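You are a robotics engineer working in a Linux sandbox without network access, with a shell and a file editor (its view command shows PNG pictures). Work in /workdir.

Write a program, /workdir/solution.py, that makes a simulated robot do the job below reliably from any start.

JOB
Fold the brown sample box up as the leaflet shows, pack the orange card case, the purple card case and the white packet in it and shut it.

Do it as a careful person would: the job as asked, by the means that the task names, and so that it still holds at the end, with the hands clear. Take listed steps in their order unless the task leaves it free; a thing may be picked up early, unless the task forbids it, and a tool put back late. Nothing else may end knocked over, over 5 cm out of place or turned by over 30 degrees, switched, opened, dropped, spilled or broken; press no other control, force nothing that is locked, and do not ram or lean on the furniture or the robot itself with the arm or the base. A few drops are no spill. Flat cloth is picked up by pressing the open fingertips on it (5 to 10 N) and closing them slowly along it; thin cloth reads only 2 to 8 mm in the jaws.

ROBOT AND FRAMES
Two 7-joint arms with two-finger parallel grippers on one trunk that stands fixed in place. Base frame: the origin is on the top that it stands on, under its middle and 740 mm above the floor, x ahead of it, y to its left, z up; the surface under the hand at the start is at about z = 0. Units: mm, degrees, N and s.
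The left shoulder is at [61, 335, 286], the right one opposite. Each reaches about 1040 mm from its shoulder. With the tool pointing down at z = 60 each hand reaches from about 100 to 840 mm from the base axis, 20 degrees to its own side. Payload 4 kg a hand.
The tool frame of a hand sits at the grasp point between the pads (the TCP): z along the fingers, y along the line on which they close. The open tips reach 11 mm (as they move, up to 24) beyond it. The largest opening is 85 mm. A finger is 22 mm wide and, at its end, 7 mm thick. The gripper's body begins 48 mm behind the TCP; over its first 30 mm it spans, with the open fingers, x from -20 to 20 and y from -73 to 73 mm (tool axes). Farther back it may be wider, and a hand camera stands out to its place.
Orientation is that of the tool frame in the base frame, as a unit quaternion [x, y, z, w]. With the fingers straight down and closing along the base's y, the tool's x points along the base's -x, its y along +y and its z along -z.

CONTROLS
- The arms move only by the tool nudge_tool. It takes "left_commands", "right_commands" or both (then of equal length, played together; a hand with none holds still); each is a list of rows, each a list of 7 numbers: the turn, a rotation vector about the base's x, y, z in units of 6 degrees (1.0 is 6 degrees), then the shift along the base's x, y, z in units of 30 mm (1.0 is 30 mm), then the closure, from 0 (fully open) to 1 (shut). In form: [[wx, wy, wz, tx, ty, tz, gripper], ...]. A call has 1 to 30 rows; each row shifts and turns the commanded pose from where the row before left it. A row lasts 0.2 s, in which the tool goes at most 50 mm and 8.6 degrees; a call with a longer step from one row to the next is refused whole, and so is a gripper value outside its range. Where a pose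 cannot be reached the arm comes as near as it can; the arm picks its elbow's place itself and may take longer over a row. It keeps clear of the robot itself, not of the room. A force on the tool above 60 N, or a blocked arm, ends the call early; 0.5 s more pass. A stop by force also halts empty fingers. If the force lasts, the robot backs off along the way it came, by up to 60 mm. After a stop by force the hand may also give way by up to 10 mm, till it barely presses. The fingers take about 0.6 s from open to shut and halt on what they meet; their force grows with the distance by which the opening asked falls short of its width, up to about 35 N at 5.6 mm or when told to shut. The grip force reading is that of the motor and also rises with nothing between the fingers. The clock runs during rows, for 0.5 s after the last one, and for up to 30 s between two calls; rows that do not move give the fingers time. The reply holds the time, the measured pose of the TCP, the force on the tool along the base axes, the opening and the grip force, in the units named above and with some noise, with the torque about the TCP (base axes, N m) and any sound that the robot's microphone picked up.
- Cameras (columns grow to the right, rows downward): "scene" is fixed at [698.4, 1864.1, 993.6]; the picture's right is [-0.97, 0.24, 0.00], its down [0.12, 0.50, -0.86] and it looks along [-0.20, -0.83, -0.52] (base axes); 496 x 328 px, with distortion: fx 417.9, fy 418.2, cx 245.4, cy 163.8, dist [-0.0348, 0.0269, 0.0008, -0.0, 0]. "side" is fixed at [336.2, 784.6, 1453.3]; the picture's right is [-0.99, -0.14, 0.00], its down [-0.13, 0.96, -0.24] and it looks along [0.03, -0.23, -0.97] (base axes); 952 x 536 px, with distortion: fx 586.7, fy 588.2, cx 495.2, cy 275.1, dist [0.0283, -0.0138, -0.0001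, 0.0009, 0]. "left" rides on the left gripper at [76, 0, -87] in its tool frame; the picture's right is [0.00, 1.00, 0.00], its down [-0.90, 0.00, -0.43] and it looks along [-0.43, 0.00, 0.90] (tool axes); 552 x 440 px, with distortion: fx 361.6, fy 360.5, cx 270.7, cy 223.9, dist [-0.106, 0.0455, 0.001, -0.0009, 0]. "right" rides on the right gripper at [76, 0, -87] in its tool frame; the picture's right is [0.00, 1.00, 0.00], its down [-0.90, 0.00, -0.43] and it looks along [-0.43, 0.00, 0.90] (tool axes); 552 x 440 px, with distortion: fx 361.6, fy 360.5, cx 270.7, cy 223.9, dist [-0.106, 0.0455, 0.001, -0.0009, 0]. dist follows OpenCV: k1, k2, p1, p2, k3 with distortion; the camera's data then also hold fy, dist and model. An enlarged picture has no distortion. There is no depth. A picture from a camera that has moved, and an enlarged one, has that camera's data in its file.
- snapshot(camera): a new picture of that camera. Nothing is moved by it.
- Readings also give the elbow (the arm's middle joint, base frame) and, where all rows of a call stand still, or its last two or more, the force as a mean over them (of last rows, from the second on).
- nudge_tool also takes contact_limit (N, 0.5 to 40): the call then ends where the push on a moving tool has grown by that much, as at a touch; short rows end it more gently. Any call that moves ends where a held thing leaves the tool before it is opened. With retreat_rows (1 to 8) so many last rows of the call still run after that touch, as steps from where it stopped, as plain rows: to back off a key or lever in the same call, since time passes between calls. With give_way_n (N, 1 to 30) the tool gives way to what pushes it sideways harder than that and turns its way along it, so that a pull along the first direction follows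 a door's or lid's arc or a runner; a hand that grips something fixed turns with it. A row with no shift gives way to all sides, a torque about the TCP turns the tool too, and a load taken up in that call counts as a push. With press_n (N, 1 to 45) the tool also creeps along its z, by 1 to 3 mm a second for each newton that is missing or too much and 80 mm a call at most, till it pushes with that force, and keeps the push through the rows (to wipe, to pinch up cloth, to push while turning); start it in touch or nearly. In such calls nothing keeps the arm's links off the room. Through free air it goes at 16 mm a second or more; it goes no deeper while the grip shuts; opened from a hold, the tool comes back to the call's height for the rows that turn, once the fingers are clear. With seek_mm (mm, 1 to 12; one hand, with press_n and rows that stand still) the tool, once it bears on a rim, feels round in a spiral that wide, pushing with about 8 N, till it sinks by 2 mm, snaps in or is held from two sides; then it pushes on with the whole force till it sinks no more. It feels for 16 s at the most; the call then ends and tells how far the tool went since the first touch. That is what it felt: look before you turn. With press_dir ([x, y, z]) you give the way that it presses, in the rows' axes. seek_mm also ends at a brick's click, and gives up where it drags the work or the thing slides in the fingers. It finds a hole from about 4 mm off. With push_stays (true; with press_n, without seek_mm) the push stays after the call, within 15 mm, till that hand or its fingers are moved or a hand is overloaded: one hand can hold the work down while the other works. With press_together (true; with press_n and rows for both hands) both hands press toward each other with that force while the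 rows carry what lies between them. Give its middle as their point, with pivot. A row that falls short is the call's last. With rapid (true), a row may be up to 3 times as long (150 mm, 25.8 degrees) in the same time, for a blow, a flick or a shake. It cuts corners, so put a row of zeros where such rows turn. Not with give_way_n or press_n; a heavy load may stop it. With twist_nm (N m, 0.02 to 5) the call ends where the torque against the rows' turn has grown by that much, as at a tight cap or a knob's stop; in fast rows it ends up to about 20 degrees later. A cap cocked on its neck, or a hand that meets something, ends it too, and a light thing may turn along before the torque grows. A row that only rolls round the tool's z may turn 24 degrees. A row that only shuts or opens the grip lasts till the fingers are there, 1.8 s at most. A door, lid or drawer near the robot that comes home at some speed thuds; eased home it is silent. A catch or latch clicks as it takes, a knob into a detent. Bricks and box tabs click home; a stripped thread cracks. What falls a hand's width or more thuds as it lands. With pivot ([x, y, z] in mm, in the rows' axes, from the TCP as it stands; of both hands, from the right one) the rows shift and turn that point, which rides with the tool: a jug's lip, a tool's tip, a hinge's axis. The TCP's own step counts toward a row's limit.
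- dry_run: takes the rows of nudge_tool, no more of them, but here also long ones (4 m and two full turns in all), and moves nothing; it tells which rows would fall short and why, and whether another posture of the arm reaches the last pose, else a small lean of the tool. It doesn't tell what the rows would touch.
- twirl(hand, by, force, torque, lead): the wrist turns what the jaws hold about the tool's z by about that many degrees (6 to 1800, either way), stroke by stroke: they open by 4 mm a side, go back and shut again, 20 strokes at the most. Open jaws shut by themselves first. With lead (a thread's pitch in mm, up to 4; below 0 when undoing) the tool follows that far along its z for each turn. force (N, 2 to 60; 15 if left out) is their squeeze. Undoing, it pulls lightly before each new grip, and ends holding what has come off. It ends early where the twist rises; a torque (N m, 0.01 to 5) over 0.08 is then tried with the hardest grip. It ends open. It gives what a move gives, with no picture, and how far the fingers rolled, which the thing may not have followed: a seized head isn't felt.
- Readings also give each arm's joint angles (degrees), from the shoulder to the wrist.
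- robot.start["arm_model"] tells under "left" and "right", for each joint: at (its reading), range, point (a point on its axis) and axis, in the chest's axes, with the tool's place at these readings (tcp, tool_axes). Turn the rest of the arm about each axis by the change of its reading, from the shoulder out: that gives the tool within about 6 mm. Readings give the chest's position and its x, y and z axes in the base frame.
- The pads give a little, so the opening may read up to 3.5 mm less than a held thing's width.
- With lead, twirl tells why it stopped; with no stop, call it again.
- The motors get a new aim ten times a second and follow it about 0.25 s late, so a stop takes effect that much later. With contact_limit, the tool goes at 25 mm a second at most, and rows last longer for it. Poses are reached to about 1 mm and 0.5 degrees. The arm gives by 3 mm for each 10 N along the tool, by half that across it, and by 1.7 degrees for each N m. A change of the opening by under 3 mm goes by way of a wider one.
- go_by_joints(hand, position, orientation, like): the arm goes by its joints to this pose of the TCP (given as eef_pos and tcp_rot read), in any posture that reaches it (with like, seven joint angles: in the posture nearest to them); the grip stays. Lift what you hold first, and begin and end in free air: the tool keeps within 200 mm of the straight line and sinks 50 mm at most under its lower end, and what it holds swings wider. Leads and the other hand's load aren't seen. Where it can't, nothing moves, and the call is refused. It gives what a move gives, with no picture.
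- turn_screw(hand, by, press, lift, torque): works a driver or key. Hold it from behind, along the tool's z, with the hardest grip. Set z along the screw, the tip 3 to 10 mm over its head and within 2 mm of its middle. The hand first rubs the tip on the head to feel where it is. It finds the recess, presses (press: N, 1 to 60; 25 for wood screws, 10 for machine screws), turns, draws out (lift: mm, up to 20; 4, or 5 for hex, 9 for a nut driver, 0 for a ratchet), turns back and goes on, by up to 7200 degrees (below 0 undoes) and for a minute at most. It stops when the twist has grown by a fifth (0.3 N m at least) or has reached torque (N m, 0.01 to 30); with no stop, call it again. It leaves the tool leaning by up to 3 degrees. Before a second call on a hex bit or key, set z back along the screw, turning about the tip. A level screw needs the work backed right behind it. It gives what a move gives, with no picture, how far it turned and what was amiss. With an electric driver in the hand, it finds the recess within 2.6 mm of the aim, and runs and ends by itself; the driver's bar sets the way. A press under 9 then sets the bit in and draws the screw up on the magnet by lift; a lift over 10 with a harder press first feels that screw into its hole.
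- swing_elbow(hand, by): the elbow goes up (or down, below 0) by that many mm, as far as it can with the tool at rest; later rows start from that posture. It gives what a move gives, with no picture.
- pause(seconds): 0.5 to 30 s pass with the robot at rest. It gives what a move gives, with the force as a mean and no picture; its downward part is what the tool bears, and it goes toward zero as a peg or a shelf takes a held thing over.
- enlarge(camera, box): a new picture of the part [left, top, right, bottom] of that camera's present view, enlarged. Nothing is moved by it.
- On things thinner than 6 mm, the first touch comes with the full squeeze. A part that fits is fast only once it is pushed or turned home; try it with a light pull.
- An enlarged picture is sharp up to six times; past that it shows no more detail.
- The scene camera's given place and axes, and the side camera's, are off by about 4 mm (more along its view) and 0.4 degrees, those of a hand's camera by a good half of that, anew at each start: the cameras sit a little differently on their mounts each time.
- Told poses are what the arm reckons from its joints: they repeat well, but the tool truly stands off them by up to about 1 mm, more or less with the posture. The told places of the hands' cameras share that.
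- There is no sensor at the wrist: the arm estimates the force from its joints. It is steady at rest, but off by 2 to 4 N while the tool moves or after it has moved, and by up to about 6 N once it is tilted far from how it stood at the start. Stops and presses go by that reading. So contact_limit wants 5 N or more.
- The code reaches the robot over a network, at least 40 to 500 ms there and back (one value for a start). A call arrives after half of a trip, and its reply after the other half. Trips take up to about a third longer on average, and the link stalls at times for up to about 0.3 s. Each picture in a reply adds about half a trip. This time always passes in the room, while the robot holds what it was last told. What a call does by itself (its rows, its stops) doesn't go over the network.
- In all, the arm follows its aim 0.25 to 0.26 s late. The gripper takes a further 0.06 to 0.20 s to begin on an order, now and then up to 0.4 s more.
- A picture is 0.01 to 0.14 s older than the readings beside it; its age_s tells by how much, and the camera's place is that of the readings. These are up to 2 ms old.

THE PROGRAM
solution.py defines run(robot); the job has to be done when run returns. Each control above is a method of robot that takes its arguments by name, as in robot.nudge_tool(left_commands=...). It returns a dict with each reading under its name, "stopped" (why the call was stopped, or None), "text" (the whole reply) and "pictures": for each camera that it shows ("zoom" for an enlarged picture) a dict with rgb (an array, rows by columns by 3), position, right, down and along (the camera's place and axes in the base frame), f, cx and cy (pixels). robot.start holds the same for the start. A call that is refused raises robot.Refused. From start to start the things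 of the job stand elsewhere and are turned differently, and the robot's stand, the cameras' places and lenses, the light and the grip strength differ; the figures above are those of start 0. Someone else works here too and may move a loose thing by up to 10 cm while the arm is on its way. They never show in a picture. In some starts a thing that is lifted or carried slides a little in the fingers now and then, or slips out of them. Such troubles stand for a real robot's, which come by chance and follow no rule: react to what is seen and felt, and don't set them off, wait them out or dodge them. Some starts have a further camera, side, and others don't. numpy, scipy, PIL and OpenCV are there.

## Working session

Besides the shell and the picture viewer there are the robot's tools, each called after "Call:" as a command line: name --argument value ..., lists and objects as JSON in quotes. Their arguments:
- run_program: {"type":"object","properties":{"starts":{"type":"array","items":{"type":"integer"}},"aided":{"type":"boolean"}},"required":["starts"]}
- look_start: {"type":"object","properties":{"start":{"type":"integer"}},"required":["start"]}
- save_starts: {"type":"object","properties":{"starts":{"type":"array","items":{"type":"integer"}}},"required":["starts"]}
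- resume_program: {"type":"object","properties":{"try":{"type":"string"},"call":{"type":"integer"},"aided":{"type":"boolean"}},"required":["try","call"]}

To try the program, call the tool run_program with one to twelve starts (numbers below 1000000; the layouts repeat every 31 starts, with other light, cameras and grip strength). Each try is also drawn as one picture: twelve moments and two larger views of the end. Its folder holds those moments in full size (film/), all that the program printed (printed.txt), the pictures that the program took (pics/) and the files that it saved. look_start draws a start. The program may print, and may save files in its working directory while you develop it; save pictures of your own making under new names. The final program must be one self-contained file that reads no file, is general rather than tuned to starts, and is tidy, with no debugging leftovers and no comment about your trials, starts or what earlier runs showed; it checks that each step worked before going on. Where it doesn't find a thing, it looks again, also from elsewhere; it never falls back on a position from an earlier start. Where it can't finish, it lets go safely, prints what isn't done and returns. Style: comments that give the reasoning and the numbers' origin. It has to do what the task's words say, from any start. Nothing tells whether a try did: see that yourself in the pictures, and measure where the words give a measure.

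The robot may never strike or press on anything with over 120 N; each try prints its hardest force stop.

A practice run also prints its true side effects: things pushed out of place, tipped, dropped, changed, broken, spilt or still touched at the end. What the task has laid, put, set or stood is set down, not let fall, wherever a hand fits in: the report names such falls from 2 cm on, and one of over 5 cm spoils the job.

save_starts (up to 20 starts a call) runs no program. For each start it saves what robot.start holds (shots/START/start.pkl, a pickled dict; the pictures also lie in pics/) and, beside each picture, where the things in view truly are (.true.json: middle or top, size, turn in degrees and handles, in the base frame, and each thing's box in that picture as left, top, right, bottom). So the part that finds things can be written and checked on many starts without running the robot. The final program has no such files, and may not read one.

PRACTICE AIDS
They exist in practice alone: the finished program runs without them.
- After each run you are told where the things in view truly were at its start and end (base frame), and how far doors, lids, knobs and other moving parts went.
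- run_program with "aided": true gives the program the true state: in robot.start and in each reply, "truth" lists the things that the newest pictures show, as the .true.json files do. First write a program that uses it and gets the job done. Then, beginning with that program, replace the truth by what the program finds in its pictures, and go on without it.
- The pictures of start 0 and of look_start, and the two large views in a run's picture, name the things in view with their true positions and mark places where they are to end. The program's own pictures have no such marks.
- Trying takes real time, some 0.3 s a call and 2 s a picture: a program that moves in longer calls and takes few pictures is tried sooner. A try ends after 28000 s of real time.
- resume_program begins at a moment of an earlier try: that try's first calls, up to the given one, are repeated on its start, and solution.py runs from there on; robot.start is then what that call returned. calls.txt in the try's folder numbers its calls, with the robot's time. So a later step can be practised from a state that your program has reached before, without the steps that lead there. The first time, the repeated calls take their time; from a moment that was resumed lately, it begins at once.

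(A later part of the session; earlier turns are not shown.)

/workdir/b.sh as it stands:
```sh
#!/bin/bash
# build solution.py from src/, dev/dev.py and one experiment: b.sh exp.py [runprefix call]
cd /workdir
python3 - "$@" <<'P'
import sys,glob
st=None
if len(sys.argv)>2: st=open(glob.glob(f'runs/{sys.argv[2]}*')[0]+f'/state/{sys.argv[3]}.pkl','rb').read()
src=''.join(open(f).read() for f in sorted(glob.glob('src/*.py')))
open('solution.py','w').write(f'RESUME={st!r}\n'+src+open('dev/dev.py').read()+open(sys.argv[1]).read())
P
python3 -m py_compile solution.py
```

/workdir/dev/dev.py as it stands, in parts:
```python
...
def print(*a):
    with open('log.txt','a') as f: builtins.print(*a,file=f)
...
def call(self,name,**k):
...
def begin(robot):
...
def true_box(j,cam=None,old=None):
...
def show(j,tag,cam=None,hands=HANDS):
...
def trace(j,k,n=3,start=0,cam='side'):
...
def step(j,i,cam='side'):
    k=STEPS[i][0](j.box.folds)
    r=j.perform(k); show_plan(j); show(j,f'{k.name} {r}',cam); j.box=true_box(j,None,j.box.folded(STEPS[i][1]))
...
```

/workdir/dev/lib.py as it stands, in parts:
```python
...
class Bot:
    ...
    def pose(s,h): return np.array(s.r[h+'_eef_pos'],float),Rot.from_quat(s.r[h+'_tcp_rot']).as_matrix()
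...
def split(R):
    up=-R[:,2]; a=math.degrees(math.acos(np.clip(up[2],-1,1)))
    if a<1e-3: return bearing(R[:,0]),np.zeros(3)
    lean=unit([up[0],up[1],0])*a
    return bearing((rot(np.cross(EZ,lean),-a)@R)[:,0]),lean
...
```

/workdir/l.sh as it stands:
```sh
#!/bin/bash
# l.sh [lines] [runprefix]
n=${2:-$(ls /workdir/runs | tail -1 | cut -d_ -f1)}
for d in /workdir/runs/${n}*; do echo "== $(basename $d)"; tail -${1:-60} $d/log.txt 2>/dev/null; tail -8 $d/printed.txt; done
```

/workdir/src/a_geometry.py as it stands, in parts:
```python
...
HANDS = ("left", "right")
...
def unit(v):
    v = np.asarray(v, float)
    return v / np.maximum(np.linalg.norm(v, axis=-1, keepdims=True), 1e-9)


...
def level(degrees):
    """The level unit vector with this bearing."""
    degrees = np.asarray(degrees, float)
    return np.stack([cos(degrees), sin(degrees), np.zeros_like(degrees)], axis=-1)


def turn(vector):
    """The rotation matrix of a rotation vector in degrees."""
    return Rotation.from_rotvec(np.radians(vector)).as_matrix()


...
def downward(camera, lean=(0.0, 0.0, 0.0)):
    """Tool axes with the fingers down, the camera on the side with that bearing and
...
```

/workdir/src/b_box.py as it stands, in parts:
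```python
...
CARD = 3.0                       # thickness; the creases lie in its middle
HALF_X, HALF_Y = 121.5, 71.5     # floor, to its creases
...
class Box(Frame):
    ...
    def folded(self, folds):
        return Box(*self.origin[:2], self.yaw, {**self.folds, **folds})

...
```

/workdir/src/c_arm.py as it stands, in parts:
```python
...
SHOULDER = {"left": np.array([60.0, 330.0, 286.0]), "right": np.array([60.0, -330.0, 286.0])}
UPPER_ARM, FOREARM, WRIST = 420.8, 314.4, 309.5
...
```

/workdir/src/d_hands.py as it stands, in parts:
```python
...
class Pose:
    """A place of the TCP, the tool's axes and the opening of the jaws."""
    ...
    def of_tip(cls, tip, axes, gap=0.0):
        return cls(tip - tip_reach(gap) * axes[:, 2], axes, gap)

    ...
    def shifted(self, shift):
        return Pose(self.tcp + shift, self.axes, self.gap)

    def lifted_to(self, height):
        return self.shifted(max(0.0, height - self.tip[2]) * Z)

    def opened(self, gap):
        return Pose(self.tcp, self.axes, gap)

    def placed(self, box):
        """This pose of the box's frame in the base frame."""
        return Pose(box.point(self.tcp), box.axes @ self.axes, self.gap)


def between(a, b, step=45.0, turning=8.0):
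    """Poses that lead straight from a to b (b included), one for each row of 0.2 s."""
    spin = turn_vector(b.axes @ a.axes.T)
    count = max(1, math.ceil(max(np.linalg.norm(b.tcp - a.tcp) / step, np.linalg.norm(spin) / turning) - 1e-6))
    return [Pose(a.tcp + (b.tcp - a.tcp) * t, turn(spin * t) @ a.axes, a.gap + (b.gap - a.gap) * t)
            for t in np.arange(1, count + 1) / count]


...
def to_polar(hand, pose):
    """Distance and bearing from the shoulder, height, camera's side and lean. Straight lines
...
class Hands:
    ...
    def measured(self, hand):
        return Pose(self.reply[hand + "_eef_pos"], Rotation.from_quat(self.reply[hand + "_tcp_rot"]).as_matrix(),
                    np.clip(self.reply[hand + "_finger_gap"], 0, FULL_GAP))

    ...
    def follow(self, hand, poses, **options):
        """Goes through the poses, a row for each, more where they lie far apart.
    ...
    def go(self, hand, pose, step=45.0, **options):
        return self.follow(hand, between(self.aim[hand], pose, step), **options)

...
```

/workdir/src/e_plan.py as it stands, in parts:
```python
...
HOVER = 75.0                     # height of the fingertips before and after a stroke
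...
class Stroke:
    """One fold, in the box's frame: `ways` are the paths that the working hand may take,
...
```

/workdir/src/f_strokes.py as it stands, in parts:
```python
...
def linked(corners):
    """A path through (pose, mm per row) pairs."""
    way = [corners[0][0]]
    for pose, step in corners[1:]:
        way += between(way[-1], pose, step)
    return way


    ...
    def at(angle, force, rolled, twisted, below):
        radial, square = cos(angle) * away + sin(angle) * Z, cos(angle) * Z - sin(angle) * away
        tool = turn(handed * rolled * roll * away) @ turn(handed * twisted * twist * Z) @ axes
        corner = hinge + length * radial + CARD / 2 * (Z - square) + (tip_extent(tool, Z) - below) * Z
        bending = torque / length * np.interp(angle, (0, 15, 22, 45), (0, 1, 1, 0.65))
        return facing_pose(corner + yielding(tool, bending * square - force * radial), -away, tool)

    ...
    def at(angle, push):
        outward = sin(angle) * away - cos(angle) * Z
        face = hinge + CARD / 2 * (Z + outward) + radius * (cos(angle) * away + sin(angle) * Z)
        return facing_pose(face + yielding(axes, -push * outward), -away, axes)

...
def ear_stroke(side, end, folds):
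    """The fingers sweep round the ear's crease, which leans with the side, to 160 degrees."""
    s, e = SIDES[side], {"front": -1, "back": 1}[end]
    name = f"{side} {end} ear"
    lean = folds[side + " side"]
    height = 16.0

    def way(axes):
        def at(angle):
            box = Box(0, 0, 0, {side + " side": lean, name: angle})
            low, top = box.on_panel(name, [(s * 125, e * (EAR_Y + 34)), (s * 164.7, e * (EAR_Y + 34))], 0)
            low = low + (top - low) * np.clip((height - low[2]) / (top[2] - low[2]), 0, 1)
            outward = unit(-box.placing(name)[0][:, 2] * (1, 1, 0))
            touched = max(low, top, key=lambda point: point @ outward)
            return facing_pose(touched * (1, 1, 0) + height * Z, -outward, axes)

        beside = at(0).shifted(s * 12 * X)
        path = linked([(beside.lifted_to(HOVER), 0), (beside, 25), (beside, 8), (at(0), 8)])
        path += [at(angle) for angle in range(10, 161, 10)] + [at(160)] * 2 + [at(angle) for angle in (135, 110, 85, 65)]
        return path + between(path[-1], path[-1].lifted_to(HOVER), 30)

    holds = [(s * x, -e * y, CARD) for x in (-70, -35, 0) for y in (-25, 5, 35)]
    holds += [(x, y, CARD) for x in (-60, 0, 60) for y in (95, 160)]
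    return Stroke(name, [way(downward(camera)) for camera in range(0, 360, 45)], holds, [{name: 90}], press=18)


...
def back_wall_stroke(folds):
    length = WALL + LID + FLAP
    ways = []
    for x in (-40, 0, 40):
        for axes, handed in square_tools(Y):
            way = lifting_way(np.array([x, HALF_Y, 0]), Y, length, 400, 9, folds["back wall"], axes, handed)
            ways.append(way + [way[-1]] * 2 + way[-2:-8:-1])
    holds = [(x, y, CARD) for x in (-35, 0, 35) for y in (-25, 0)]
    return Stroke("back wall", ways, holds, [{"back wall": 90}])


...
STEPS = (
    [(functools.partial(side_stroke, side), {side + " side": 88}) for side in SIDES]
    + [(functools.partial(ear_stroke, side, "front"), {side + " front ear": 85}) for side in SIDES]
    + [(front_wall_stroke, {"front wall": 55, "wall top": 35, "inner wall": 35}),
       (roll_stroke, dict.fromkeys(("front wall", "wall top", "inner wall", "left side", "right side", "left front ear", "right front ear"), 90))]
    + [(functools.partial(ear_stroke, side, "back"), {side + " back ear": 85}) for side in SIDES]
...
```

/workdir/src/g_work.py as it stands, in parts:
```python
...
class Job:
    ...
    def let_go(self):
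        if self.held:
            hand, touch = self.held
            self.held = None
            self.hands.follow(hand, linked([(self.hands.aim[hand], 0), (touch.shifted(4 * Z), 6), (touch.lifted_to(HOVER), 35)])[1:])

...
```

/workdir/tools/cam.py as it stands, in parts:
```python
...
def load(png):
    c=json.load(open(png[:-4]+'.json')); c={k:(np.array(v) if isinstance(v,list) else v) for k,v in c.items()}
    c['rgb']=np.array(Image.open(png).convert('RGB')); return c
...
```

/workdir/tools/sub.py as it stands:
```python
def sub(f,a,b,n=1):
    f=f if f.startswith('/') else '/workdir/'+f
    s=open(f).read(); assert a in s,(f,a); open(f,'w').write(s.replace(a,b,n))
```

Call:
resume_program --try "036_start26" --call 122 --aided true

```text
start 26: the program ran to its end; ended at 239 s after 13 calls; force stops 0; side effects: samples lid is still touched; picture: runs/037_start26/film.png
truly, at the start (base frame, mm): brown sample box middle [218.0, 77.0, 2.0], turned 172.0 degrees; orange card case middle [474.0, -4.0, 9.0], turned -36.0 degrees; brown sample box inside top [218.0, 75.0, 3.0], turned 172.0 degrees; purple card case middle [364.0, -264.0, 9.0], turned -152.0 degrees; white packet middle [483.0, -217.0, 10.0], turned -101.0 degrees; brown sample box left front ear middle [374.0, 152.0, 2.0], turned to -0.0 degrees (shut 90.0, open 0.0); brown sample box left side middle [361.0, 56.0, 2.0], turned to 0.0 degrees (shut 90.0, open 0.0); brown sample box left back ear middle [347.0, -36.0, 2.0], turned to 0.0 degrees (shut 90.0, open 0.0); brown sample box front wall middle [231.0, 170.0, 2.0], turned to -0.0 degrees (shut 90.0, open 0.0); brown sample box wall top middle [235.0, 196.0, 2.0], turned to -0.0 degrees (shut 90.0, open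 0.0); brown sample box inner wall middle [239.0, 221.0, 2.0], turned to -0.0 degrees (shut 90.0, open 0.0); brown sample box left lid wing middle [324.0, -127.0, 2.0], turned to 0.0 degrees (shut 90.0, open 0.0); brown sample box back wall middle [204.0, -16.0, 2.0], turned to -0.0 degrees (shut 90.0, open 0.0); brown sample box lid flap middle [179.0, -188.0, 2.0], turned to 0.0 degrees (shut 90.0, open 0.0); brown sample box lid middle [191.0, -104.0, 2.0], turned to -0.0 degrees (shut 90.0, open 0.0); brown sample box right front ear middle [89.0, 194.0, 2.0], turned to -0.0 degrees (shut 90.0, open 0.0)
truly, at the end (base frame, mm): brown sample box middle [428.0, -90.0, 2.0], turned 176.0 degrees; orange card case middle [704.0, -236.0, 9.0], turned -66.0 degrees; brown sample box inside top [428.0, -91.0, 3.0], turned 176.0 degrees; purple card case middle [354.0, -480.0, 9.0], turned 169.0 degrees; white packet middle [494.0, -515.0, 10.0], turned -139.0 degrees; brown sample box lid middle [414.0, -272.0, 1.0], turned to 1.1 degrees (shut 90.0, open 0.0); brown sample box back wall middle [421.0, -184.0, 2.0], turned to -1.3 degrees (shut 90.0, open 0.0); brown sample box wall top middle [434.0, -21.0, 48.0], turned to 73.4 degrees (shut 90.0, open 0.0); brown sample box inner wall middle [433.0, -25.0, 27.0], turned to 105.3 degrees (shut 90.0, open 0.0); brown sample box front wall middle [434.0, -18.0, 24.0], turned to 89.6 degrees (shut 90.0, open 0.0); brown sample box lid flap middle [408.0, -357.0, 2.0], turned to 0.1 degrees (shut 90.0, open 0.0); brown sample box right lid wing middle [281.0, -265.0, 2.0], turned to 0.6 degrees (shut 90.0, open 0.0); brown sample box right back ear middle [290.0, -171.0, 24.0], turned to -21.8 degrees (shut 90.0,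 open 0.0); brown sample box left back ear middle [546.0, -192.0, 25.0], turned to -6.8 degrees (shut 90.0, open 0.0); brown sample box left lid wing middle [548.0, -285.0, 2.0], turned to 0.5 degrees (shut 90.0, open 0.0); brown sample box left side middle [550.0, -99.0, 25.0], turned to 88.4 degrees (shut 90.0, open 0.0)
truly, parts that move: brown sample box left front ear turns from 90 (shut) to 0 (open) degrees: -0 at the start, -0 to 132 on the way, 89.6 at the end; brown sample box left side turns from 90 (shut) to 0 (open) degrees: 0 at the start, 0 to 92.3 on the way, 88.4 at the end; brown sample box left back ear turns from 90 (shut) to 0 (open) degrees: 0 at the start, -6.8 to 0 on the way, -6.8 at the end; brown sample box front wall turns from 90 (shut) to 0 (open) degrees: -0 at the start, -0 to 99.4 on the way, 89.6 at the end; brown sample box wall top turns from 90 (shut) to 0 (open) degrees: -0 at the start, -0 to 88.2 on the way, 73.4 at the end; brown sample box inner wall turns from 90 (shut) to 0 (open) degrees: -0 at the start, -0 to 109.6 on the way, 105.3 at the end; brown sample box left lid wing turns from 90 (shut) to 0 (open) degrees: 0 at the start, 0 to 0.5 on the way, 0.5 at the end; brown sample box back wall turns from 90 (shut) to 0 (open) degrees: -0 at the start, -1.4 to 0.2 on the way, -1.3 at the end
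```

```bash
cd /workdir && ./l.sh 60
```

```text
== 037_start26
[124] down2 d[0.2, 0.0] -0.0 FW=90 WT=71 IW=110 BW=-1 LID=1 LS=88 LFE=90 RS=88 RFE=90 | l [1.0, -53.1, 12.2] f[0, 21, 0]
[125] down4 d[0.2, 0.0] -0.0  | l [1.0, -53.1, 11.9] f[1, 21, 2]
[126] down6 d[0.2, 0.0] -0.0  | l [1.0, -53.2, 11.8] f[1, 20, 6]
[127] down8 d[0.2, 0.0] -0.0 WT=72 IW=108 | l [1.0, -53.2, 11.7] f[2, 20, 10]
clock: 232.0
left_eef_pos: [431.2, -38.9, 35.0]
left_tcp_rot: [-0.675, 0.736, 0.033, 0.041]
left_wrist_force: [-3.7, -19.4, 9.6]
left_ft_torque: [-0.35, -0.11, 0.2]
left_finger_gap: 0.0
left_gripper_force: 32.0
left_joint angles: [33.6, 52.2, -24.7, 84.4, 29.7, 54.4, 25.6]
left_elbow: [339.0, 151.9, 546.0]
right_eef_pos: [411.7, -240.0, 27.2]
right_tcp_rot: [0.95, 0.185, 0.145, -0.206]
right_wrist_force: [-0.9, 3.1, 46.5]
right_ft_torque: [0.56, 0.31, 0.2]
right_finger_gap: 0.0
right_gripper_force: 32.3
right_joint angles: [-36.8, 47.3, -37.8, 134.7, 29.1, -3.0, 3.5]
right_elbow: [301.9, -519.
[128] 6 d[0.0, 0.0] 0.0 WT=73 IW=107 | l [0.6, -53.1, 10.4] f[2, 12, 7]
[129] 12 d[0.0, 0.0] 0.0  | l [0.3, -52.9, 9.6] f[1, 5, 3]
[130] 18 d[0.0, 0.0] 0.0 IW=105 | l [-0.9, -51.9, 8.7] f[1, -1, 2]
[131] 24 d[0.0, 0.0] 0.0  | l [-0.2, -46.7, 8.7] f[0, 0, 1]
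[132] 30 d[0.0, 0.0] 0.0  | l [-0.6, -39.8, 8.8] f[-1, 0, 1]
[133] 40 d[0.0, 0.0] 0.0  | l [-0.6, -30.4, 9.6] f[-1, -1, 2]
[135] up t=239 box [428.3, -89.7] y175.6 FW=90 WT=73 IW=105 LFE=90 LBE=-7 RFE=90 RBE=-22 | l [-0.7, -29.8, 85.1] f[0, 1, 1] | r [1.1, 140.6, 6.8] f[1, -3, 48]
```

```bash
cd /workdir && cat > dev/e22.py <<'E'
def main(robot):
    j=begin(robot); H=j.hands; j.box=true_box(j,'side',j.box); B=j.box
    j.let_go()
    axes=downward(90)
    p=Pose.of_tip(np.array([0,-68,50.]),axes)
    H.go('left',p.lifted_to(HOVER).placed(B),20); H.go('left',p.shifted(2*Z).placed(B),10)
    for k in (2,5,8,11,14,17,20,14,8,2,-10):
        r=H.follow('left',[p.shifted(-k*Z).placed(B)]); show(j,f'down{k} {r}',hands=['left'])
    show(j,'up','side')
E
./b.sh dev/e22.py 037 135
```

```text
(no output)
```

Call:
resume_program --try "037_start26" --call 135 --aided true

```text
start 26: the program ran to its end; ended at 254 s after 16 calls; force stops 0; side effects: none; picture: runs/038_start26/film.png
truly, at the start (base frame, mm): brown sample box middle [218.0, 77.0, 2.0], turned 172.0 degrees; orange card case middle [474.0, -4.0, 9.0], turned -36.0 degrees; brown sample box inside top [218.0, 75.0, 3.0], turned 172.0 degrees; purple card case middle [364.0, -264.0, 9.0], turned -152.0 degrees; white packet middle [483.0, -217.0, 10.0], turned -101.0 degrees; brown sample box left front ear middle [374.0, 152.0, 2.0], turned to -0.0 degrees (shut 90.0, open 0.0); brown sample box left side middle [361.0, 56.0, 2.0], turned to 0.0 degrees (shut 90.0, open 0.0); brown sample box left back ear middle [347.0, -36.0, 2.0], turned to 0.0 degrees (shut 90.0, open 0.0); brown sample box front wall middle [231.0, 170.0, 2.0], turned to -0.0 degrees (shut 90.0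, open 0.0); brown sample box wall top middle [235.0, 196.0, 2.0], turned to -0.0 degrees (shut 90.0, open 0.0); brown sample box inner wall middle [239.0, 221.0, 2.0], turned to -0.0 degrees (shut 90.0, open 0.0); brown sample box left lid wing middle [324.0, -127.0, 2.0], turned to 0.0 degrees (shut 90.0, open 0.0); brown sample box back wall middle [204.0, -16.0, 2.0], turned to -0.0 degrees (shut 90.0, open 0.0); brown sample box lid flap middle [179.0, -188.0, 2.0], turned to 0.0 degrees (shut 90.0, open 0.0); brown sample box lid middle [191.0, -104.0, 2.0], turned to -0.0 degrees (shut 90.0, open 0.0); brown sample box right front ear middle [89.0, 194.0, 2.0], turned to -0.0 degrees (shut 90.0, open 0.0)
truly, at the end (base frame, mm): brown sample box middle [428.0, -90.0, 2.0], turned 176.0 degrees; orange card case middle [704.0, -236.0, 9.0], turned -66.0 degrees; brown sample box inside top [428.0, -92.0, 3.0], turned 176.0 degrees; purple card case middle [354.0, -480.0, 9.0], turned 169.0 degrees; white packet middle [494.0, -515.0, 10.0], turned -139.0 degrees; brown sample box wall top middle [434.0, -22.0, 47.0], turned to 87.7 degrees (shut 90.0, open 0.0); brown sample box inner wall middle [433.0, -25.0, 25.0], turned to 91.3 degrees (shut 90.0, open 0.0); brown sample box front wall middle [434.0, -18.0, 24.0], turned to 89.3 degrees (shut 90.0, open 0.0); brown sample box lid middle [414.0, -273.0, 2.0], turned to 0.1 degrees (shut 90.0, open 0.0); brown sample box back wall middle [421.0, -184.0, 2.0], turned to -0.1 degrees (shut 90.0, open 0.0); brown sample box right front ear middle [340.0, -15.0, 25.0], turned to 89.6 degrees (shut 90.0, open 0.0); brown sample box lid flap middle [408.0, -357.0, 2.0], turned to 0.1 degrees (shut 90.0, open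 0.0); brown sample box left side middle [550.0, -99.0, 24.0], turned to 89.1 degrees (shut 90.0, open 0.0); brown sample box right side middle [307.0, -81.0, 24.0], turned to 89.1 degrees (shut 90.0, open 0.0); brown sample box right back ear middle [290.0, -171.0, 24.0], turned to -21.8 degrees (shut 90.0, open 0.0); brown sample box left back ear middle [546.0, -193.0, 24.0], turned to -6.8 degrees (shut 90.0, open 0.0)
truly, parts that move: brown sample box left front ear turns from 90 (shut) to 0 (open) degrees: -0 at the start, -0 to -0 on the way, -0 at the end; brown sample box left side turns from 90 (shut) to 0 (open) degrees: 0 at the start, 0 to 89.1 on the way, 89.1 at the end; brown sample box left back ear turns from 90 (shut) to 0 (open) degrees: 0 at the start, -6.8 to 0 on the way, -6.8 at the end; brown sample box front wall turns from 90 (shut) to 0 (open) degrees: -0 at the start, -0 to 90.6 on the way, 89.3 at the end; brown sample box wall top turns from 90 (shut) to 0 (open) degrees: -0 at the start, -0 to 87.8 on the way, 87.7 at the end; brown sample box inner wall turns from 90 (shut) to 0 (open) degrees: -0 at the start, -0 to 109.5 on the way, 91.3 at the end; brown sample box left lid wing turns from 90 (shut) to 0 (open) degrees: 0 at the start, 0 to 0.5 on the way, 0.5 at the end; brown sample box back wall turns from 90 (shut) to 0 (open) degrees: -0 at the start, -1.4 to -0 on the way, -0.1 at the end
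```

```bash
cd /workdir && ./l.sh 60
```

```text
== 038_start26
[140] down2 None d[0.3, 0.1] 0.1 FW=90 WT=74 IW=104 LS=88 LBE=-7 RS=88 RBE=-22 | l [-1.0, -67.2, 50.0] f[0, -1, 5]
[141] down5 None d[0.3, 0.1] 0.1 WT=80 IW=99 | l [-0.9, -66.9, 49.1] f[2, -1, 10]
   TEXT 142 heard: click, click
[142] down8 None d[0.3, 0.1] 0.1 FW=90 | l [-0.9, -66.4, 49.1] f[3, -2, 15]
[143] down11 None d[0.3, 0.1] 0.1  | l [-0.9, -66.0, 49.0] f[4, -2, 20]
[144] down14 None d[0.2, 0.3] 0.1 WT=84 IW=96 | l [-1.0, -65.8, 48.6] f[5, -3, 26]
[145] down17 None d[0.2, 0.3] 0.1 WT=85 IW=94 | l [-1.2, -65.7, 48.4] f[7, -4, 30]
[146] down20 None d[0.2, 0.3] 0.1 WT=87 IW=92 | l [-1.2, -65.6, 48.1] f[8, -5, 36]
[147] down14 None d[0.2, 0.3] 0.1  | l [-1.3, -65.6, 48.2] f[4, -3, 25]
[148] down8 None d[0.0, 0.3] 0.1  | l [-1.3, -65.9, 48.4] f[1, 0, 14]
[149] down2 None d[0.2, 0.3] 0.1 FW=89 | l [-0.8, -67.1, 48.9] f[-1, 1, 3]
[150] down-10 None d[0.3, 0.1] 0.1  | l [0.2, -68.1, 58.6] f[0, -1, 1]
[151] up t=254 box [428.2, -89.8] y175.7 FW=89 WT=88 IW=91 LS=89 LBE=-7 RS=89 RBE=-22 | l [0.2, -68.1, 58.6] f[0, -1, 1] | r [0.3, 140.9, 74.0] f[1, 1, 1]
```

```bash
cd /workdir
python3 - <<'E'
import sys; sys.path.insert(0,'tools')
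from sub import sub
f='src/f_strokes.py'
sub(f,'''        beside = at(0).shifted(s * 12 * X)
        path = linked([(beside.lifted_to(HOVER), 0), (beside, 25), (beside, 8), (at(0), 8)])
        path += [at(angle) for angle in range(10, 161, 10)]''','''        first = min(folds[name], 30)
        beside = at(first).shifted(s * 14 * X)
        path = linked([(beside.lifted_to(HOVER), 0), (beside, 25), (beside, 8), (at(first), 8)])
        path += [at(angle) for angle in np.arange(160, first, -10)[::-1]]''')
sub(f,'''    holds = [(s * x, -e * y, CARD) for x in (-70, -35, 0) for y in (-25, 5, 35)]''','''    holds = [(s * x, -e * y, CARD) for x in (-70, -35, 0) for y in (-25, 0, 25)]''')
sub(f,'''            ways.append(way + [way[-1]] * 2 + way[-2:-8:-1])
''','''            back = [way[-1].shifted(-k * Y) for k in (8, 16, 22, 22)]
            way += back + way[-1:-13:-2]
            over = Pose.of_tip(np.array([x, 150, 215.0]), axes)
            flat = Pose.of_tip(np.array([x, 150, 0.0]), axes)
            way += linked([(way[-1], 0), (way[-1].shifted(15 * Y).lifted_to(215), 30), (over, 40), (flat.shifted(130 * Z), 35),
                           (flat.shifted(10 * Z), 18), (flat, 5), (flat, 5), (flat.shifted(HOVER * Z), 15)])[1:]
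            ways.append(way)
''')
sub(f,'''    holds = [(x, y, CARD) for x in (-35, 0, 35) for y in (-25, 0)]
    return Stroke("back wall", ways, holds, [{"back wall": 90}])''','''    holds = [(x, y, CARD) for x in (-70, -35, 0, 35, 70) for y in (-25, 0)]
    return Stroke("back wall", ways, holds, [{"back wall": 90}], press=28)''')
E
cat > dev/e23.py <<'E'
def main(robot):
    j=begin(robot); H=j.hands; j.box=true_box(j,'side',j.box)
    H.go('left',H.aim['left'].lifted_to(HOVER),20)
    j.box=j.box.folded({'left front ear':90,'right front ear':90})
    step(j,6); step(j,7)
    trace(j,back_wall_stroke(j.box.folds),4,12); show(j,'end','side')
    j.let_go(); show(j,'free','side')
E
./b.sh dev/e23.py 038 151
```

```text
(no output)
```

Call:
resume_program --try "038_start26" --call 151 --aided true

```text
start 26: the program ran to its end; ended at 335 s after 48 calls; force stops 0; side effects: none; picture: runs/039_start26/film.png
truly, at the start (base frame, mm): brown sample box middle [218.0, 77.0, 2.0], turned 172.0 degrees; orange card case middle [474.0, -4.0, 9.0], turned -36.0 degrees; brown sample box inside top [218.0, 75.0, 3.0], turned 172.0 degrees; purple card case middle [364.0, -264.0, 9.0], turned -152.0 degrees; white packet middle [483.0, -217.0, 10.0], turned -101.0 degrees; brown sample box left front ear middle [374.0, 152.0, 2.0], turned to -0.0 degrees (shut 90.0, open 0.0); brown sample box left side middle [361.0, 56.0, 2.0], turned to 0.0 degrees (shut 90.0, open 0.0); brown sample box left back ear middle [347.0, -36.0, 2.0], turned to 0.0 degrees (shut 90.0, open 0.0); brown sample box front wall middle [231.0, 170.0, 2.0], turned to -0.0 degrees (shut 90.0, open 0.0); brown sample box wall top middle [235.0, 196.0, 2.0],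 turned to -0.0 degrees (shut 90.0, open 0.0); brown sample box inner wall middle [239.0, 221.0, 2.0], turned to -0.0 degrees (shut 90.0, open 0.0); brown sample box left lid wing middle [324.0, -127.0, 2.0], turned to 0.0 degrees (shut 90.0, open 0.0); brown sample box back wall middle [204.0, -16.0, 2.0], turned to -0.0 degrees (shut 90.0, open 0.0); brown sample box lid flap middle [179.0, -188.0, 2.0], turned to 0.0 degrees (shut 90.0, open 0.0); brown sample box lid middle [191.0, -104.0, 2.0], turned to -0.0 degrees (shut 90.0, open 0.0); brown sample box right front ear middle [89.0, 194.0, 2.0], turned to -0.0 degrees (shut 90.0, open 0.0)
truly, at the end (base frame, mm): brown sample box middle [428.0, -89.0, 2.0], turned 176.0 degrees; orange card case middle [704.0, -236.0, 9.0], turned -66.0 degrees; brown sample box inside top [428.0, -91.0, 3.0], turned 176.0 degrees; purple card case middle [354.0, -480.0, 9.0], turned 169.0 degrees; white packet middle [494.0, -515.0, 10.0], turned -139.0 degrees; brown sample box right side middle [307.0, -81.0, 24.0], turned to 89.0 degrees (shut 90.0, open 0.0); brown sample box lid middle [415.0, -272.0, 13.0], turned to 4.8 degrees (shut 90.0, open 0.0); brown sample box right back ear middle [327.0, -154.0, 24.0], turned to 83.0 degrees (shut 90.0, open 0.0); brown sample box wall top middle [433.0, -21.0, 47.0], turned to 87.7 degrees (shut 90.0, open 0.0); brown sample box back wall middle [422.0, -183.0, 3.0], turned to 3.0 degrees (shut 90.0, open 0.0); brown sample box inner wall middle [433.0, -25.0, 25.0], turned to 91.4 degrees (shut 90.0, open 0.0); brown sample box left back ear middle [520.0, -169.0, 24.0], turned to 79.6 degrees (shut 90.0, open 0.0); brown sample box front wall middle [434.0, -18.0,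 24.0], turned to 89.3 degrees (shut 90.0, open 0.0); brown sample box left lid wing middle [549.0, -284.0, 13.0], turned to 0.5 degrees (shut 90.0, open 0.0); brown sample box lid flap middle [410.0, -355.0, 25.0], turned to 1.1 degrees (shut 90.0, open 0.0); brown sample box left side middle [550.0, -98.0, 24.0], turned to 89.0 degrees (shut 90.0, open 0.0)
truly, parts that move: brown sample box left front ear turns from 90 (shut) to 0 (open) degrees: -0 at the start, -0 to -0 on the way, -0 at the end; brown sample box left side turns from 90 (shut) to 0 (open) degrees: 0 at the start, 0 to 89.8 on the way, 89 at the end; brown sample box left back ear turns from 90 (shut) to 0 (open) degrees: 0 at the start, -6.8 to 80 on the way, 79.6 at the end; brown sample box front wall turns from 90 (shut) to 0 (open) degrees: -0 at the start, -0 to 90.6 on the way, 89.3 at the end; brown sample box wall top turns from 90 (shut) to 0 (open) degrees: -0 at the start, -0 to 87.8 on the way, 87.7 at the end; brown sample box inner wall turns from 90 (shut) to 0 (open) degrees: -0 at the start, -0 to 105.3 on the way, 91.4 at the end; brown sample box left lid wing turns from 90 (shut) to 0 (open) degrees: 0 at the start, 0 to 0.5 on the way, 0.5 at the end; brown sample box back wall turns from 90 (shut) to 0 (open) degrees: -0 at the start, -1.3 to 21.1 on the way, 3 at the end
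```

```bash
cd /workdir && ./l.sh 60
```

```text
== 039_start26
   TEXT 154 the right upper arm leant on something, up to 59 N
   TEXT 154 stopped in row 5 (right hand): the arm was blocked (upper arm on something outside); the commanded pose is now the measured one
   plan 35 worker right cam 180 hold [60.0, 95.0, 3.0] roll 6 lean [0.0, 0.0]
[163] left back ear None t=275 box [428.2, -90.0] y175.7 FW=89 WT=88 IW=91 LS=90 LBE=80 RS=89 RBE=-22 | l [59.7, 95.3, 3.0] f[0, -1, 16] | r [-96.5, 93.4, 74.4] f[0, 1, 0]
   plan 34 worker left cam 90 hold [-60.0, 160.0, 3.0] roll 16 lean [0.0, 0.0]
[172] right back ear None t=294 box [428.1, -89.7] y175.6 WT=88 IW=91 LS=90 LBE=80 RS=89 RBE=83 | l [96.8, 95.7, 74.4] f[2, 0, 1] | r [-60.2, 160.2, 3.2] f[0, -1, 16]
   plan 33 worker right cam 175 hold [70.0, -0.0, 3.0] roll 96 lean [0.0, 0.0]
[179] ready t=306 box [428.2, -89.8] y175.7 FW=89 WT=88 IW=91 LS=90 LBE=80 RS=89 RBE=83 | l [69.7, -0.7, 3.1] f[1, -1, 24] | r [-40.3, 301.1, 74.5] f[-1, 0, 1]
[180] 12 d[-0.3, 0.1] 0.2  | r [-40.8, 290.7, 2.6] f[-1, 7, 0]
[181] 16 aim [-40.0, 286.6, 12.5]  d[-0.4, -0.3] 0.3 BW=2 LID=2 | r [-40.3, 290.4, 11.1] f[-1, 8, 1]
[182] 20 aim [-40.0, 285.1, 27.0]  d[-0.4, -0.5] 0.2 BW=4 LID=4 | r [-41.5, 289.1, 25.8] f[-2, 6, 0]
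[183] 24 aim [-40.1, 270.5, 82.9]  d[-0.4, -0.4] 0.0 BW=12 LID=13 FL=2 LS=0 | r [-41.4, 273.6, 81.7] f[1, 5, 2]
[184] 28 aim [-40.1, 242.7, 131.9]  d[-0.6, -0.8] 0.3 BW=21 LID=22 FL=3 | r [-40.9, 242.7, 131.3] f[1, 2, -2]
[185] 32 aim [-40.0, 201.9, 171.1]  d[-0.6, -0.3] 0.4 BW=4 LID=6 FL=1 LS=89 | r [-40.4, 201.5, 170.7] f[-1, 2, 2]
[186] 36 aim [-40.0, 150.3, 197.4]  d[-0.6, -0.3] 0.4  | r [-40.9, 150.2, 197.0] f[0, 1, 0]
[187] 40 aim [-40.0, 93.1, 209.0]  d[-0.6, -0.3] 0.4 FL=0 | r [-40.7, 92.6, 208.8] f[0, 2, 1]
[188] 44 aim [-40.0, 56.4, 209.5]  d[-0.6, -0.3] 0.4  | r [-41.1, 56.3, 208.9] f[0, 1, 1]
[189] 48 aim [-40.0, 136.3, 201.8]  d[-0.6, -0.3] 0.4  | r [-40.1, 136.3, 201.6] f[0, 0, 1]
[190] 52 aim [-40.0, 220.7, 188.7]  d[-0.8, -0.3] 0.4 FL=1 | r [-40.7, 220.6, 188.2] f[0, 0, 0]
[191] 56 aim [-40.0, 150.0, 186.7]  d[-0.8, -0.3] 0.4  | r [-40.5, 150.9, 186.1] f[0, 1, 2]
[192] 60 aim [-40.0, 150.0, 95.7]  d[-0.8, -0.3] 0.4  | r [-40.7, 150.3, 95.3] f[0, -1, 1]
[193] 64 aim [-40.0, 150.0, 27.1]  d[-0.8, -0.3] 0.4  | r [-40.4, 150.4, 26.8] f[0, 0, 2]
[194] 68 aim [-40.0, 150.0, 0.0]  d[-0.8, -0.3] 0.4 BW=0 LID=-0 | r [-41.2, 150.4, 3.1] f[3, 0, 9]
[195] 72 aim [-40.0, 150.0, 60.0]  d[-0.9, -0.1] 0.4 BW=3 LID=5 | r [-41.0, 149.7, 59.9] f[0, 1, -1]
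[196] 76 aim [-40.0, 150.0, 75.0]  d[-0.9, -0.1] 0.4  | r [-40.5, 150.2, 74.8] f[0, 0, 0]
[197] end t=333 box [429.0, -89.6] y176.0 FW=89 WT=88 IW=91 BW=3 LID=5 LS=89 LBE=80 RS=89 RBE=83 | l [69.2, -0.7, 2.9] f[0, -1, 24] | r [-40.5, 150.2, 74.8] f[0, 0, 0]
[199] free t=335 box [428.4, -89.4] y175.9 FW=89 WT=88 IW=91 BW=3 LID=5 LS=89 LBE=80 RS=89 RBE=83 | l [69.5, -0.8, 74.1] f[0, -2, -1] | r [-40.4, 149.7, 74.7] f[0, 0, 1]
```

```bash
cd /workdir && head -8 runs/039*/elbows.txt | cut -c1-200; python3 - <<'E'
import sys; sys.path.insert(0,'tools')
exec(open('tools/off.py').read())
import pickle
n,aim,d=pickle.load(open('runs/039_start26/state/154.pkl','rb'))
print(d['room']['solids'][0], d['room']['solids'][1].round(1))
print(aim)
E
sed -n '150,158p' runs/039*/calls.txt | cut -c1-200
```

```text
left 434.5 -22.0 97.7 -0.68 0.733 -0.002 -0.002 323.9 208.9 591.2 25.9 44.0 -29.0 88.7 24.4 53.5 31.7
right 412.7 -240.1 94.6 0.953 0.18 0.137 -0.2 234.0 -530.1 613.1 -47.2 39.7 -54.3 131.8 23.9 12.5 1.8
left 434.3 -21.7 97.2 -0.68 0.733 -0.001 -0.002 323.9 208.9 591.2 25.8 44.0 -29.0 88.8 24.4 53.6 31.7
right 409.3 -343.6 173.8 0.961 0.231 0.088 -0.12 136.9 -521.9 653.1 -65.7 30.2 -66.9 118.9 16.8 43.3 18.7
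left 434.1 -22.1 97.3 -0.68 0.733 -0.001 -0.002 323.9 208.9 591.2 25.9 44.0 -29.0 88.7 24.4 53.6 31.7
right 590.1 -331.1 150.5 1.0 0.002 0.001 -0.001 325.0 -436.9 593.8 -20.6 43.4 -36.8 81.5 27.1 64.0 -20.3
left 361.5 -180.2 96.7 0.892 -0.452 0.0 0.002 268.0 82.1 554.1 51.0 50.6 -16.8 69.8 14.6 61.5 -15.2
right 590.2 -331.0 150.4 1.0 0.002 0.001 -0.001 326.1 -436.9 594.2 -20.6 43.4 -36.8 81.4 27.1 64.1 -20.3
[[   0.70710678    0.70710678    0.         -310.        ]] [[ -0.6   0.8   0.  254.3]
 [  0.6  -0.8   0.  165.7]
 [ -0.8  -0.6   0.  285.6]
 [  0.    0.    1.  265. ]
 [  0.7   0.6   0.5 -82.5]
 [  0.8   0.6   0.  -92.6]]
{'left': {'__c': 'Pose', 'tcp': array([433.67218839, -21.87337175,  98.41678076]), 'axes': array([[-7.65878254e-02, -9.97062839e-01, -6.01719602e-20],
       [-9.97062839e-01,  7.65878254e-02, -6.13675000e-17],
       [-6.11918622e-17,  4.64000815e-18, -1.00000000e+00]]), 'gap': 0.0}, 'right': {'__c': 'Pose', 'tcp': array([ 409.3, -343.6,  173.8]), 'axes': array([[ 0.87767085,  0.46555545,  0.11380685],
       [ 0.42327427, -0.86434587,  0.2715605 ],
       [ 0.22479495, -0.19016922, -0.95566882]]), 'gap': 0.0}}
150 253.5 s nudge_tool
151 253.7 s snapshot
152 253.9 s snapshot
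153 254.9 s nudge_tool
154 257.4 s nudge_tool
155 259.9 s nudge_tool
156 261.7 s nudge_tool
157 263.6 s nudge_tool
158 264.4 s nudge_tool
```

```bash
cd /workdir && cat > tmp/elb.py <<'E'
import sys,glob; sys.path.insert(0,'tools')
exec(open('tools/off.py').read())
def feats(l):
    w=l.split(); h=w[0]; v=np.array(w[1:],float); tcp=v[:3]; R=Rotation.from_quat(v[3:7]).as_matrix(); e=v[7:10]; q=v[10:]
    wr=tcp-WRIST*R[:,2]; out=unit(wr-SHOULDER[h]); up=unit(Z-out*out[2]); side=np.cross(up,out)
    d=e-SHOULDER[h]; sw=math.degrees(math.atan2(d@side,d@up))
    p=to_polar(h,Pose(tcp,R)); rad=level(p[1]); lean=np.array([*p[4:],0])
    return h,sw,d@side,p[0],p[1],p[2],p[3],lean@rad,lean@np.cross(Z,rad),q
if __name__=='__main__':
  for f in sys.argv[1:]:
    for hand in HANDS:
        last=None
        print(f,hand)
        for l in open(glob.glob(f'runs/{f}*/elbows.txt')[0]):
            F=feats(l)
            if F[0]!=hand: continue
            a=np.array(F[1:9])
            if last is None or abs(a-last)[[0,3,5,6,7]].max()>7:
                print('  sw %4.0f (%4.0f mm) r %4.0f b %4.0f z %4.0f roll %4.0f out %3.0f side %3.0f'%tuple(a),F[9].round().astype(int).tolist()); last=a
E
python3 tmp/elb.py 036 039 | head -70
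```

```text
036 left
  sw    6 (  29 mm) r  483 b  -43 z  136 roll   38 out  -0 side   0 [37, 34, -9, 94, 6, 53, -43]
  sw   26 ( 118 mm) r  488 b  -39 z  135 roll  -55 out  -7 side  10 [7, 38, -40, 99, 19, 44, 42]
  sw   23 (  97 mm) r  527 b  -45 z  103 roll  -50 out  -2 side   2 [26, 44, -31, 88, 25, 52, 31]
  sw   21 (  81 mm) r  543 b  -47 z   81 roll  -48 out   5 side  -6 [37, 51, -26, 76, 28, 64, 26]
036 right
  sw  -25 (-123 mm) r  474 b   24 z   27 roll    7 out -10 side -11 [-6, 47, -34, 109, 31, 24, -14]
  sw  -33 (-172 mm) r  363 b   14 z   95 roll    7 out -17 side -22 [-48, 40, -54, 132, 24, 12, 2]
039 left
  sw   21 (  92 mm) r  514 b  -43 z   98 roll  -51 out  -0 side   0 [26, 44, -29, 89, 24, 54, 32]
  sw   15 (  52 mm) r  593 b  -59 z   97 roll    6 out  -0 side   0 [51, 51, -17, 70, 15, 62, -15]
  sw   21 (  84 mm) r  542 b  -68 z   97 roll  -26 out   0 side   0 [53, 47, -27, 82, 23, 57, 9]
  sw   -4 ( -18 mm) r  511 b  -54 z   98 roll   96 out  -0 side  -0 [59, 40, 8, 90, -7, 50, -91]
039 right
  sw  -33 (-173 mm) r  364 b   14 z   95 roll    7 out -17 side -22 [-47, 40, -54, 132, 24, 12, 2]
  sw  -32 (-160 mm) r  350 b   -2 z  174 roll   29 out  -6 side -16 [-66, 30, -67, 119, 17, 43, 19]
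  sw  -27 (-106 mm) r  530 b   -0 z  150 roll    0 out  -0 side  -0 [-21, 43, -37, 82, 27, 64, -20]
  sw  -25 (-104 mm) r  529 b   14 z   98 roll  -18 out   0 side   0 [-5, 47, -33, 85, 28, 57, -40]
  sw  -27 (-131 mm) r  423 b   10 z   98 roll   16 out  -0 side   0 [-18, 39, -42, 107, 35, 48, -17]
  sw  -20 (-101 mm) r  390 b   -9 z   98 roll    0 out  -0 side  -0 [-34, 33, -34, 114, 28, 42, -27]
  sw  -24 (-109 mm) r  395 b   -8 z   34 roll   -1 out  14 side   1 [-26, 48, -30, 100, 27, 55, -27]
  sw  -25 (-116 mm) r  396 b   -7 z   48 roll    7 out  14 side   1 [-28, 48, -33, 100, 28, 57, -19]
  sw  -23 (-109 mm) r  394 b   -1 z  154 roll   -1 out  10 side  -0 [-27, 34, -39, 99, 21, 64, -21]
  sw  -21 (-100 mm) r  396 b    5 z  194 roll   -9 out   4 side  -1 [-25, 28, -42, 101, 19, 62, -28]
  sw  -20 ( -92 mm) r  407 b   12 z  220 roll  -17 out  -0 side   0 [-18, 24, -42, 100, 18, 63, -35]
  sw  -21 ( -93 mm) r  427 b   20 z  232 roll  -24 out  -0 side   0 [-9, 26, -42, 95, 19, 66, -42]
  sw  -21 ( -99 mm) r  394 b    2 z  212 roll   -5 out   5 side  -1 [-28, 27, -42, 99, 18, 67, -23]
  sw  -20 ( -96 mm) r  406 b   12 z  210 roll  -17 out   1 side   0 [-18, 25, -43, 101, 19, 62, -36]
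```

```bash
cd /workdir && cat > dev/e24.py <<'E'
def about_back(pose, angle, lean):
    """This pose carried round the back wall's crease as the tray tips by `angle`."""
    hinge = np.array([0, HALF_Y, CARD / 2])
    return Pose.of_tip(hinge + turn(-angle * X) @ (pose.tip - hinge), turn(-lean * X) @ pose.axes, pose.gap)
def tipping_stroke(folds):
    ways = []
    for s in (-1, 1):
        for camera in (90, -90):
            for first in (-30, -15):
                grip = Pose.of_tip(np.array([s * HALF_X, -35, 22.0]), downward(camera, first * Y))
                wide = grip.opened(40)
                arc = [about_back(grip, a, a) for a in np.arange(0, 43, 6)]
                ways.append(between(wide.lifted_to(HOVER), wide, 20) + between(wide, grip, 5) + [grip] * 3 + arc + arc[::-1] + [wide] * 3
                            + between(wide, wide.lifted_to(HOVER), 25))
                ways[-1].insert(0, wide.lifted_to(HOVER))
    holds = [(x, 102, CARD) for x in (-45, 0, 45)]
    return Stroke("back wall's crease", ways, holds, [{}], press=30)
def main(robot):
    j=begin(robot); H=j.hands; j.box=true_box(j,'side',j.box)
    for h in HANDS:
        t=H.reply['clock']; r=H.call('swing_elbow',hand=h,by=200); print(h,r['clock']-t,r['stopped'],r[h+'_elbow'],r[h+'_joint angles'],(H.measured(h).tcp-H.aim[h].tcp).round(1),r['text'][-200:])
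    j.box=j.box.folded({'left front ear':90,'right front ear':90,'back wall':0,'lid':0})
    for i in (9,10):
        k=STEPS[i][0](j.box.folds); trace(j,k,4,20); show(j,'end','side'); j.box=true_box(j,None,j.box).folded({'back wall':0,'lid':0})
    k=STEPS[11][0](j.box.folds); trace(j,k,4,20); show(j,'end','side'); j.box=true_box(j,None,j.box).folded({'back wall':0,'lid':0})
    trace(j,tipping_stroke(j.box.folds),4,8); j.let_go(); show(j,'free','side')
E
./b.sh dev/e24.py 039 199
```

```text
(no output)
```

Call:
resume_program --try "039_start26" --call 199 --aided true

```text
start 26: the program ran to its end; ended at 374 s after 23 calls; force stops 0; side effects: pressed on partition with the arm or base; picture: runs/040_start26/film.png
truly, at the start (base frame, mm): brown sample box middle [218.0, 77.0, 2.0], turned 172.0 degrees; orange card case middle [474.0, -4.0, 9.0], turned -36.0 degrees; brown sample box inside top [218.0, 75.0, 3.0], turned 172.0 degrees; purple card case middle [364.0, -264.0, 9.0], turned -152.0 degrees; white packet middle [483.0, -217.0, 10.0], turned -101.0 degrees; brown sample box left front ear middle [374.0, 152.0, 2.0], turned to -0.0 degrees (shut 90.0, open 0.0); brown sample box left side middle [361.0, 56.0, 2.0], turned to 0.0 degrees (shut 90.0, open 0.0); brown sample box left back ear middle [347.0, -36.0, 2.0], turned to 0.0 degrees (shut 90.0, open 0.0); brown sample box front wall middle [231.0, 170.0, 2.0], turned to -0.0 degrees (shut 90.0, open 0.0); brown sample box wall top middle [235.0, 196.0, 2.0], turned to -0.0 degrees (shut 90.0, open 0.0); brown sample box inner wall middle [239.0, 221.0, 2.0], turned to -0.0 degrees (shut 90.0, open 0.0); brown sample box left lid wing middle [324.0,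 -127.0, 2.0], turned to 0.0 degrees (shut 90.0, open 0.0); brown sample box back wall middle [204.0, -16.0, 2.0], turned to -0.0 degrees (shut 90.0, open 0.0); brown sample box lid flap middle [179.0, -188.0, 2.0], turned to 0.0 degrees (shut 90.0, open 0.0); brown sample box lid middle [191.0, -104.0, 2.0], turned to -0.0 degrees (shut 90.0, open 0.0); brown sample box right front ear middle [89.0, 194.0, 2.0], turned to -0.0 degrees (shut 90.0, open 0.0)
truly, at the end (base frame, mm): brown sample box middle [429.0, -90.0, 2.0], turned 176.0 degrees; orange card case middle [704.0, -236.0, 9.0], turned -66.0 degrees; brown sample box inside top [428.0, -92.0, 3.0], turned 176.0 degrees; purple card case middle [354.0, -480.0, 9.0], turned 169.0 degrees; white packet middle [494.0, -515.0, 10.0], turned -139.0 degrees; brown sample box left lid wing middle [532.0, -281.0, 31.0], turned to 88.4 degrees (shut 90.0, open 0.0); brown sample box lid flap middle [409.0, -355.0, 26.0], turned to 1.0 degrees (shut 90.0, open 0.0); brown sample box lid middle [415.0, -272.0, 14.0], turned to 5.0 degrees (shut 90.0, open 0.0); brown sample box right side middle [307.0, -81.0, 24.0], turned to 89.0 degrees (shut 90.0, open 0.0); brown sample box left back ear middle [520.0, -170.0, 24.0], turned to 79.5 degrees (shut 90.0, open 0.0); brown sample box back wall middle [422.0, -184.0, 3.0], turned to 3.2 degrees (shut 90.0, open 0.0); brown sample box right back ear middle [327.0, -154.0, 24.0], turned to 82.8 degrees (shut 90.0, open 0.0); brown sample box wall top middle [434.0, -21.0, 47.0], turned to 87.6 degrees (shut 90.0, open 0.0); brown sample box inner wall middle [433.0, -25.0, 25.0], turned to 91.5 degrees (shut 90.0, open 0.0); brown sample box front wall middle [434.0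, -18.0, 24.0], turned to 89.3 degrees (shut 90.0, open 0.0); brown sample box right lid wing middle [281.0, -265.0, 14.0], turned to 0.5 degrees (shut 90.0, open 0.0)
truly, parts that move: brown sample box left front ear turns from 90 (shut) to 0 (open) degrees: -0 at the start, -0 to -0 on the way, -0 at the end; brown sample box left side turns from 90 (shut) to 0 (open) degrees: 0 at the start, 0 to 89.8 on the way, 89 at the end; brown sample box left back ear turns from 90 (shut) to 0 (open) degrees: 0 at the start, -6.8 to 79.6 on the way, 79.5 at the end; brown sample box front wall turns from 90 (shut) to 0 (open) degrees: -0 at the start, -0 to 89.4 on the way, 89.3 at the end; brown sample box wall top turns from 90 (shut) to 0 (open) degrees: -0 at the start, -0 to 87.7 on the way, 87.6 at the end; brown sample box inner wall turns from 90 (shut) to 0 (open) degrees: -0 at the start, -0 to 91.5 on the way, 91.5 at the end; brown sample box left lid wing turns from 90 (shut) to 0 (open) degrees: 0 at the start, 0 to 169.4 on the way, 88.4 at the end; brown sample box back wall turns from 90 (shut) to 0 (open) degrees: -0 at the start, -0.1 to 21.1 on the way, 3.2 at the end
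```

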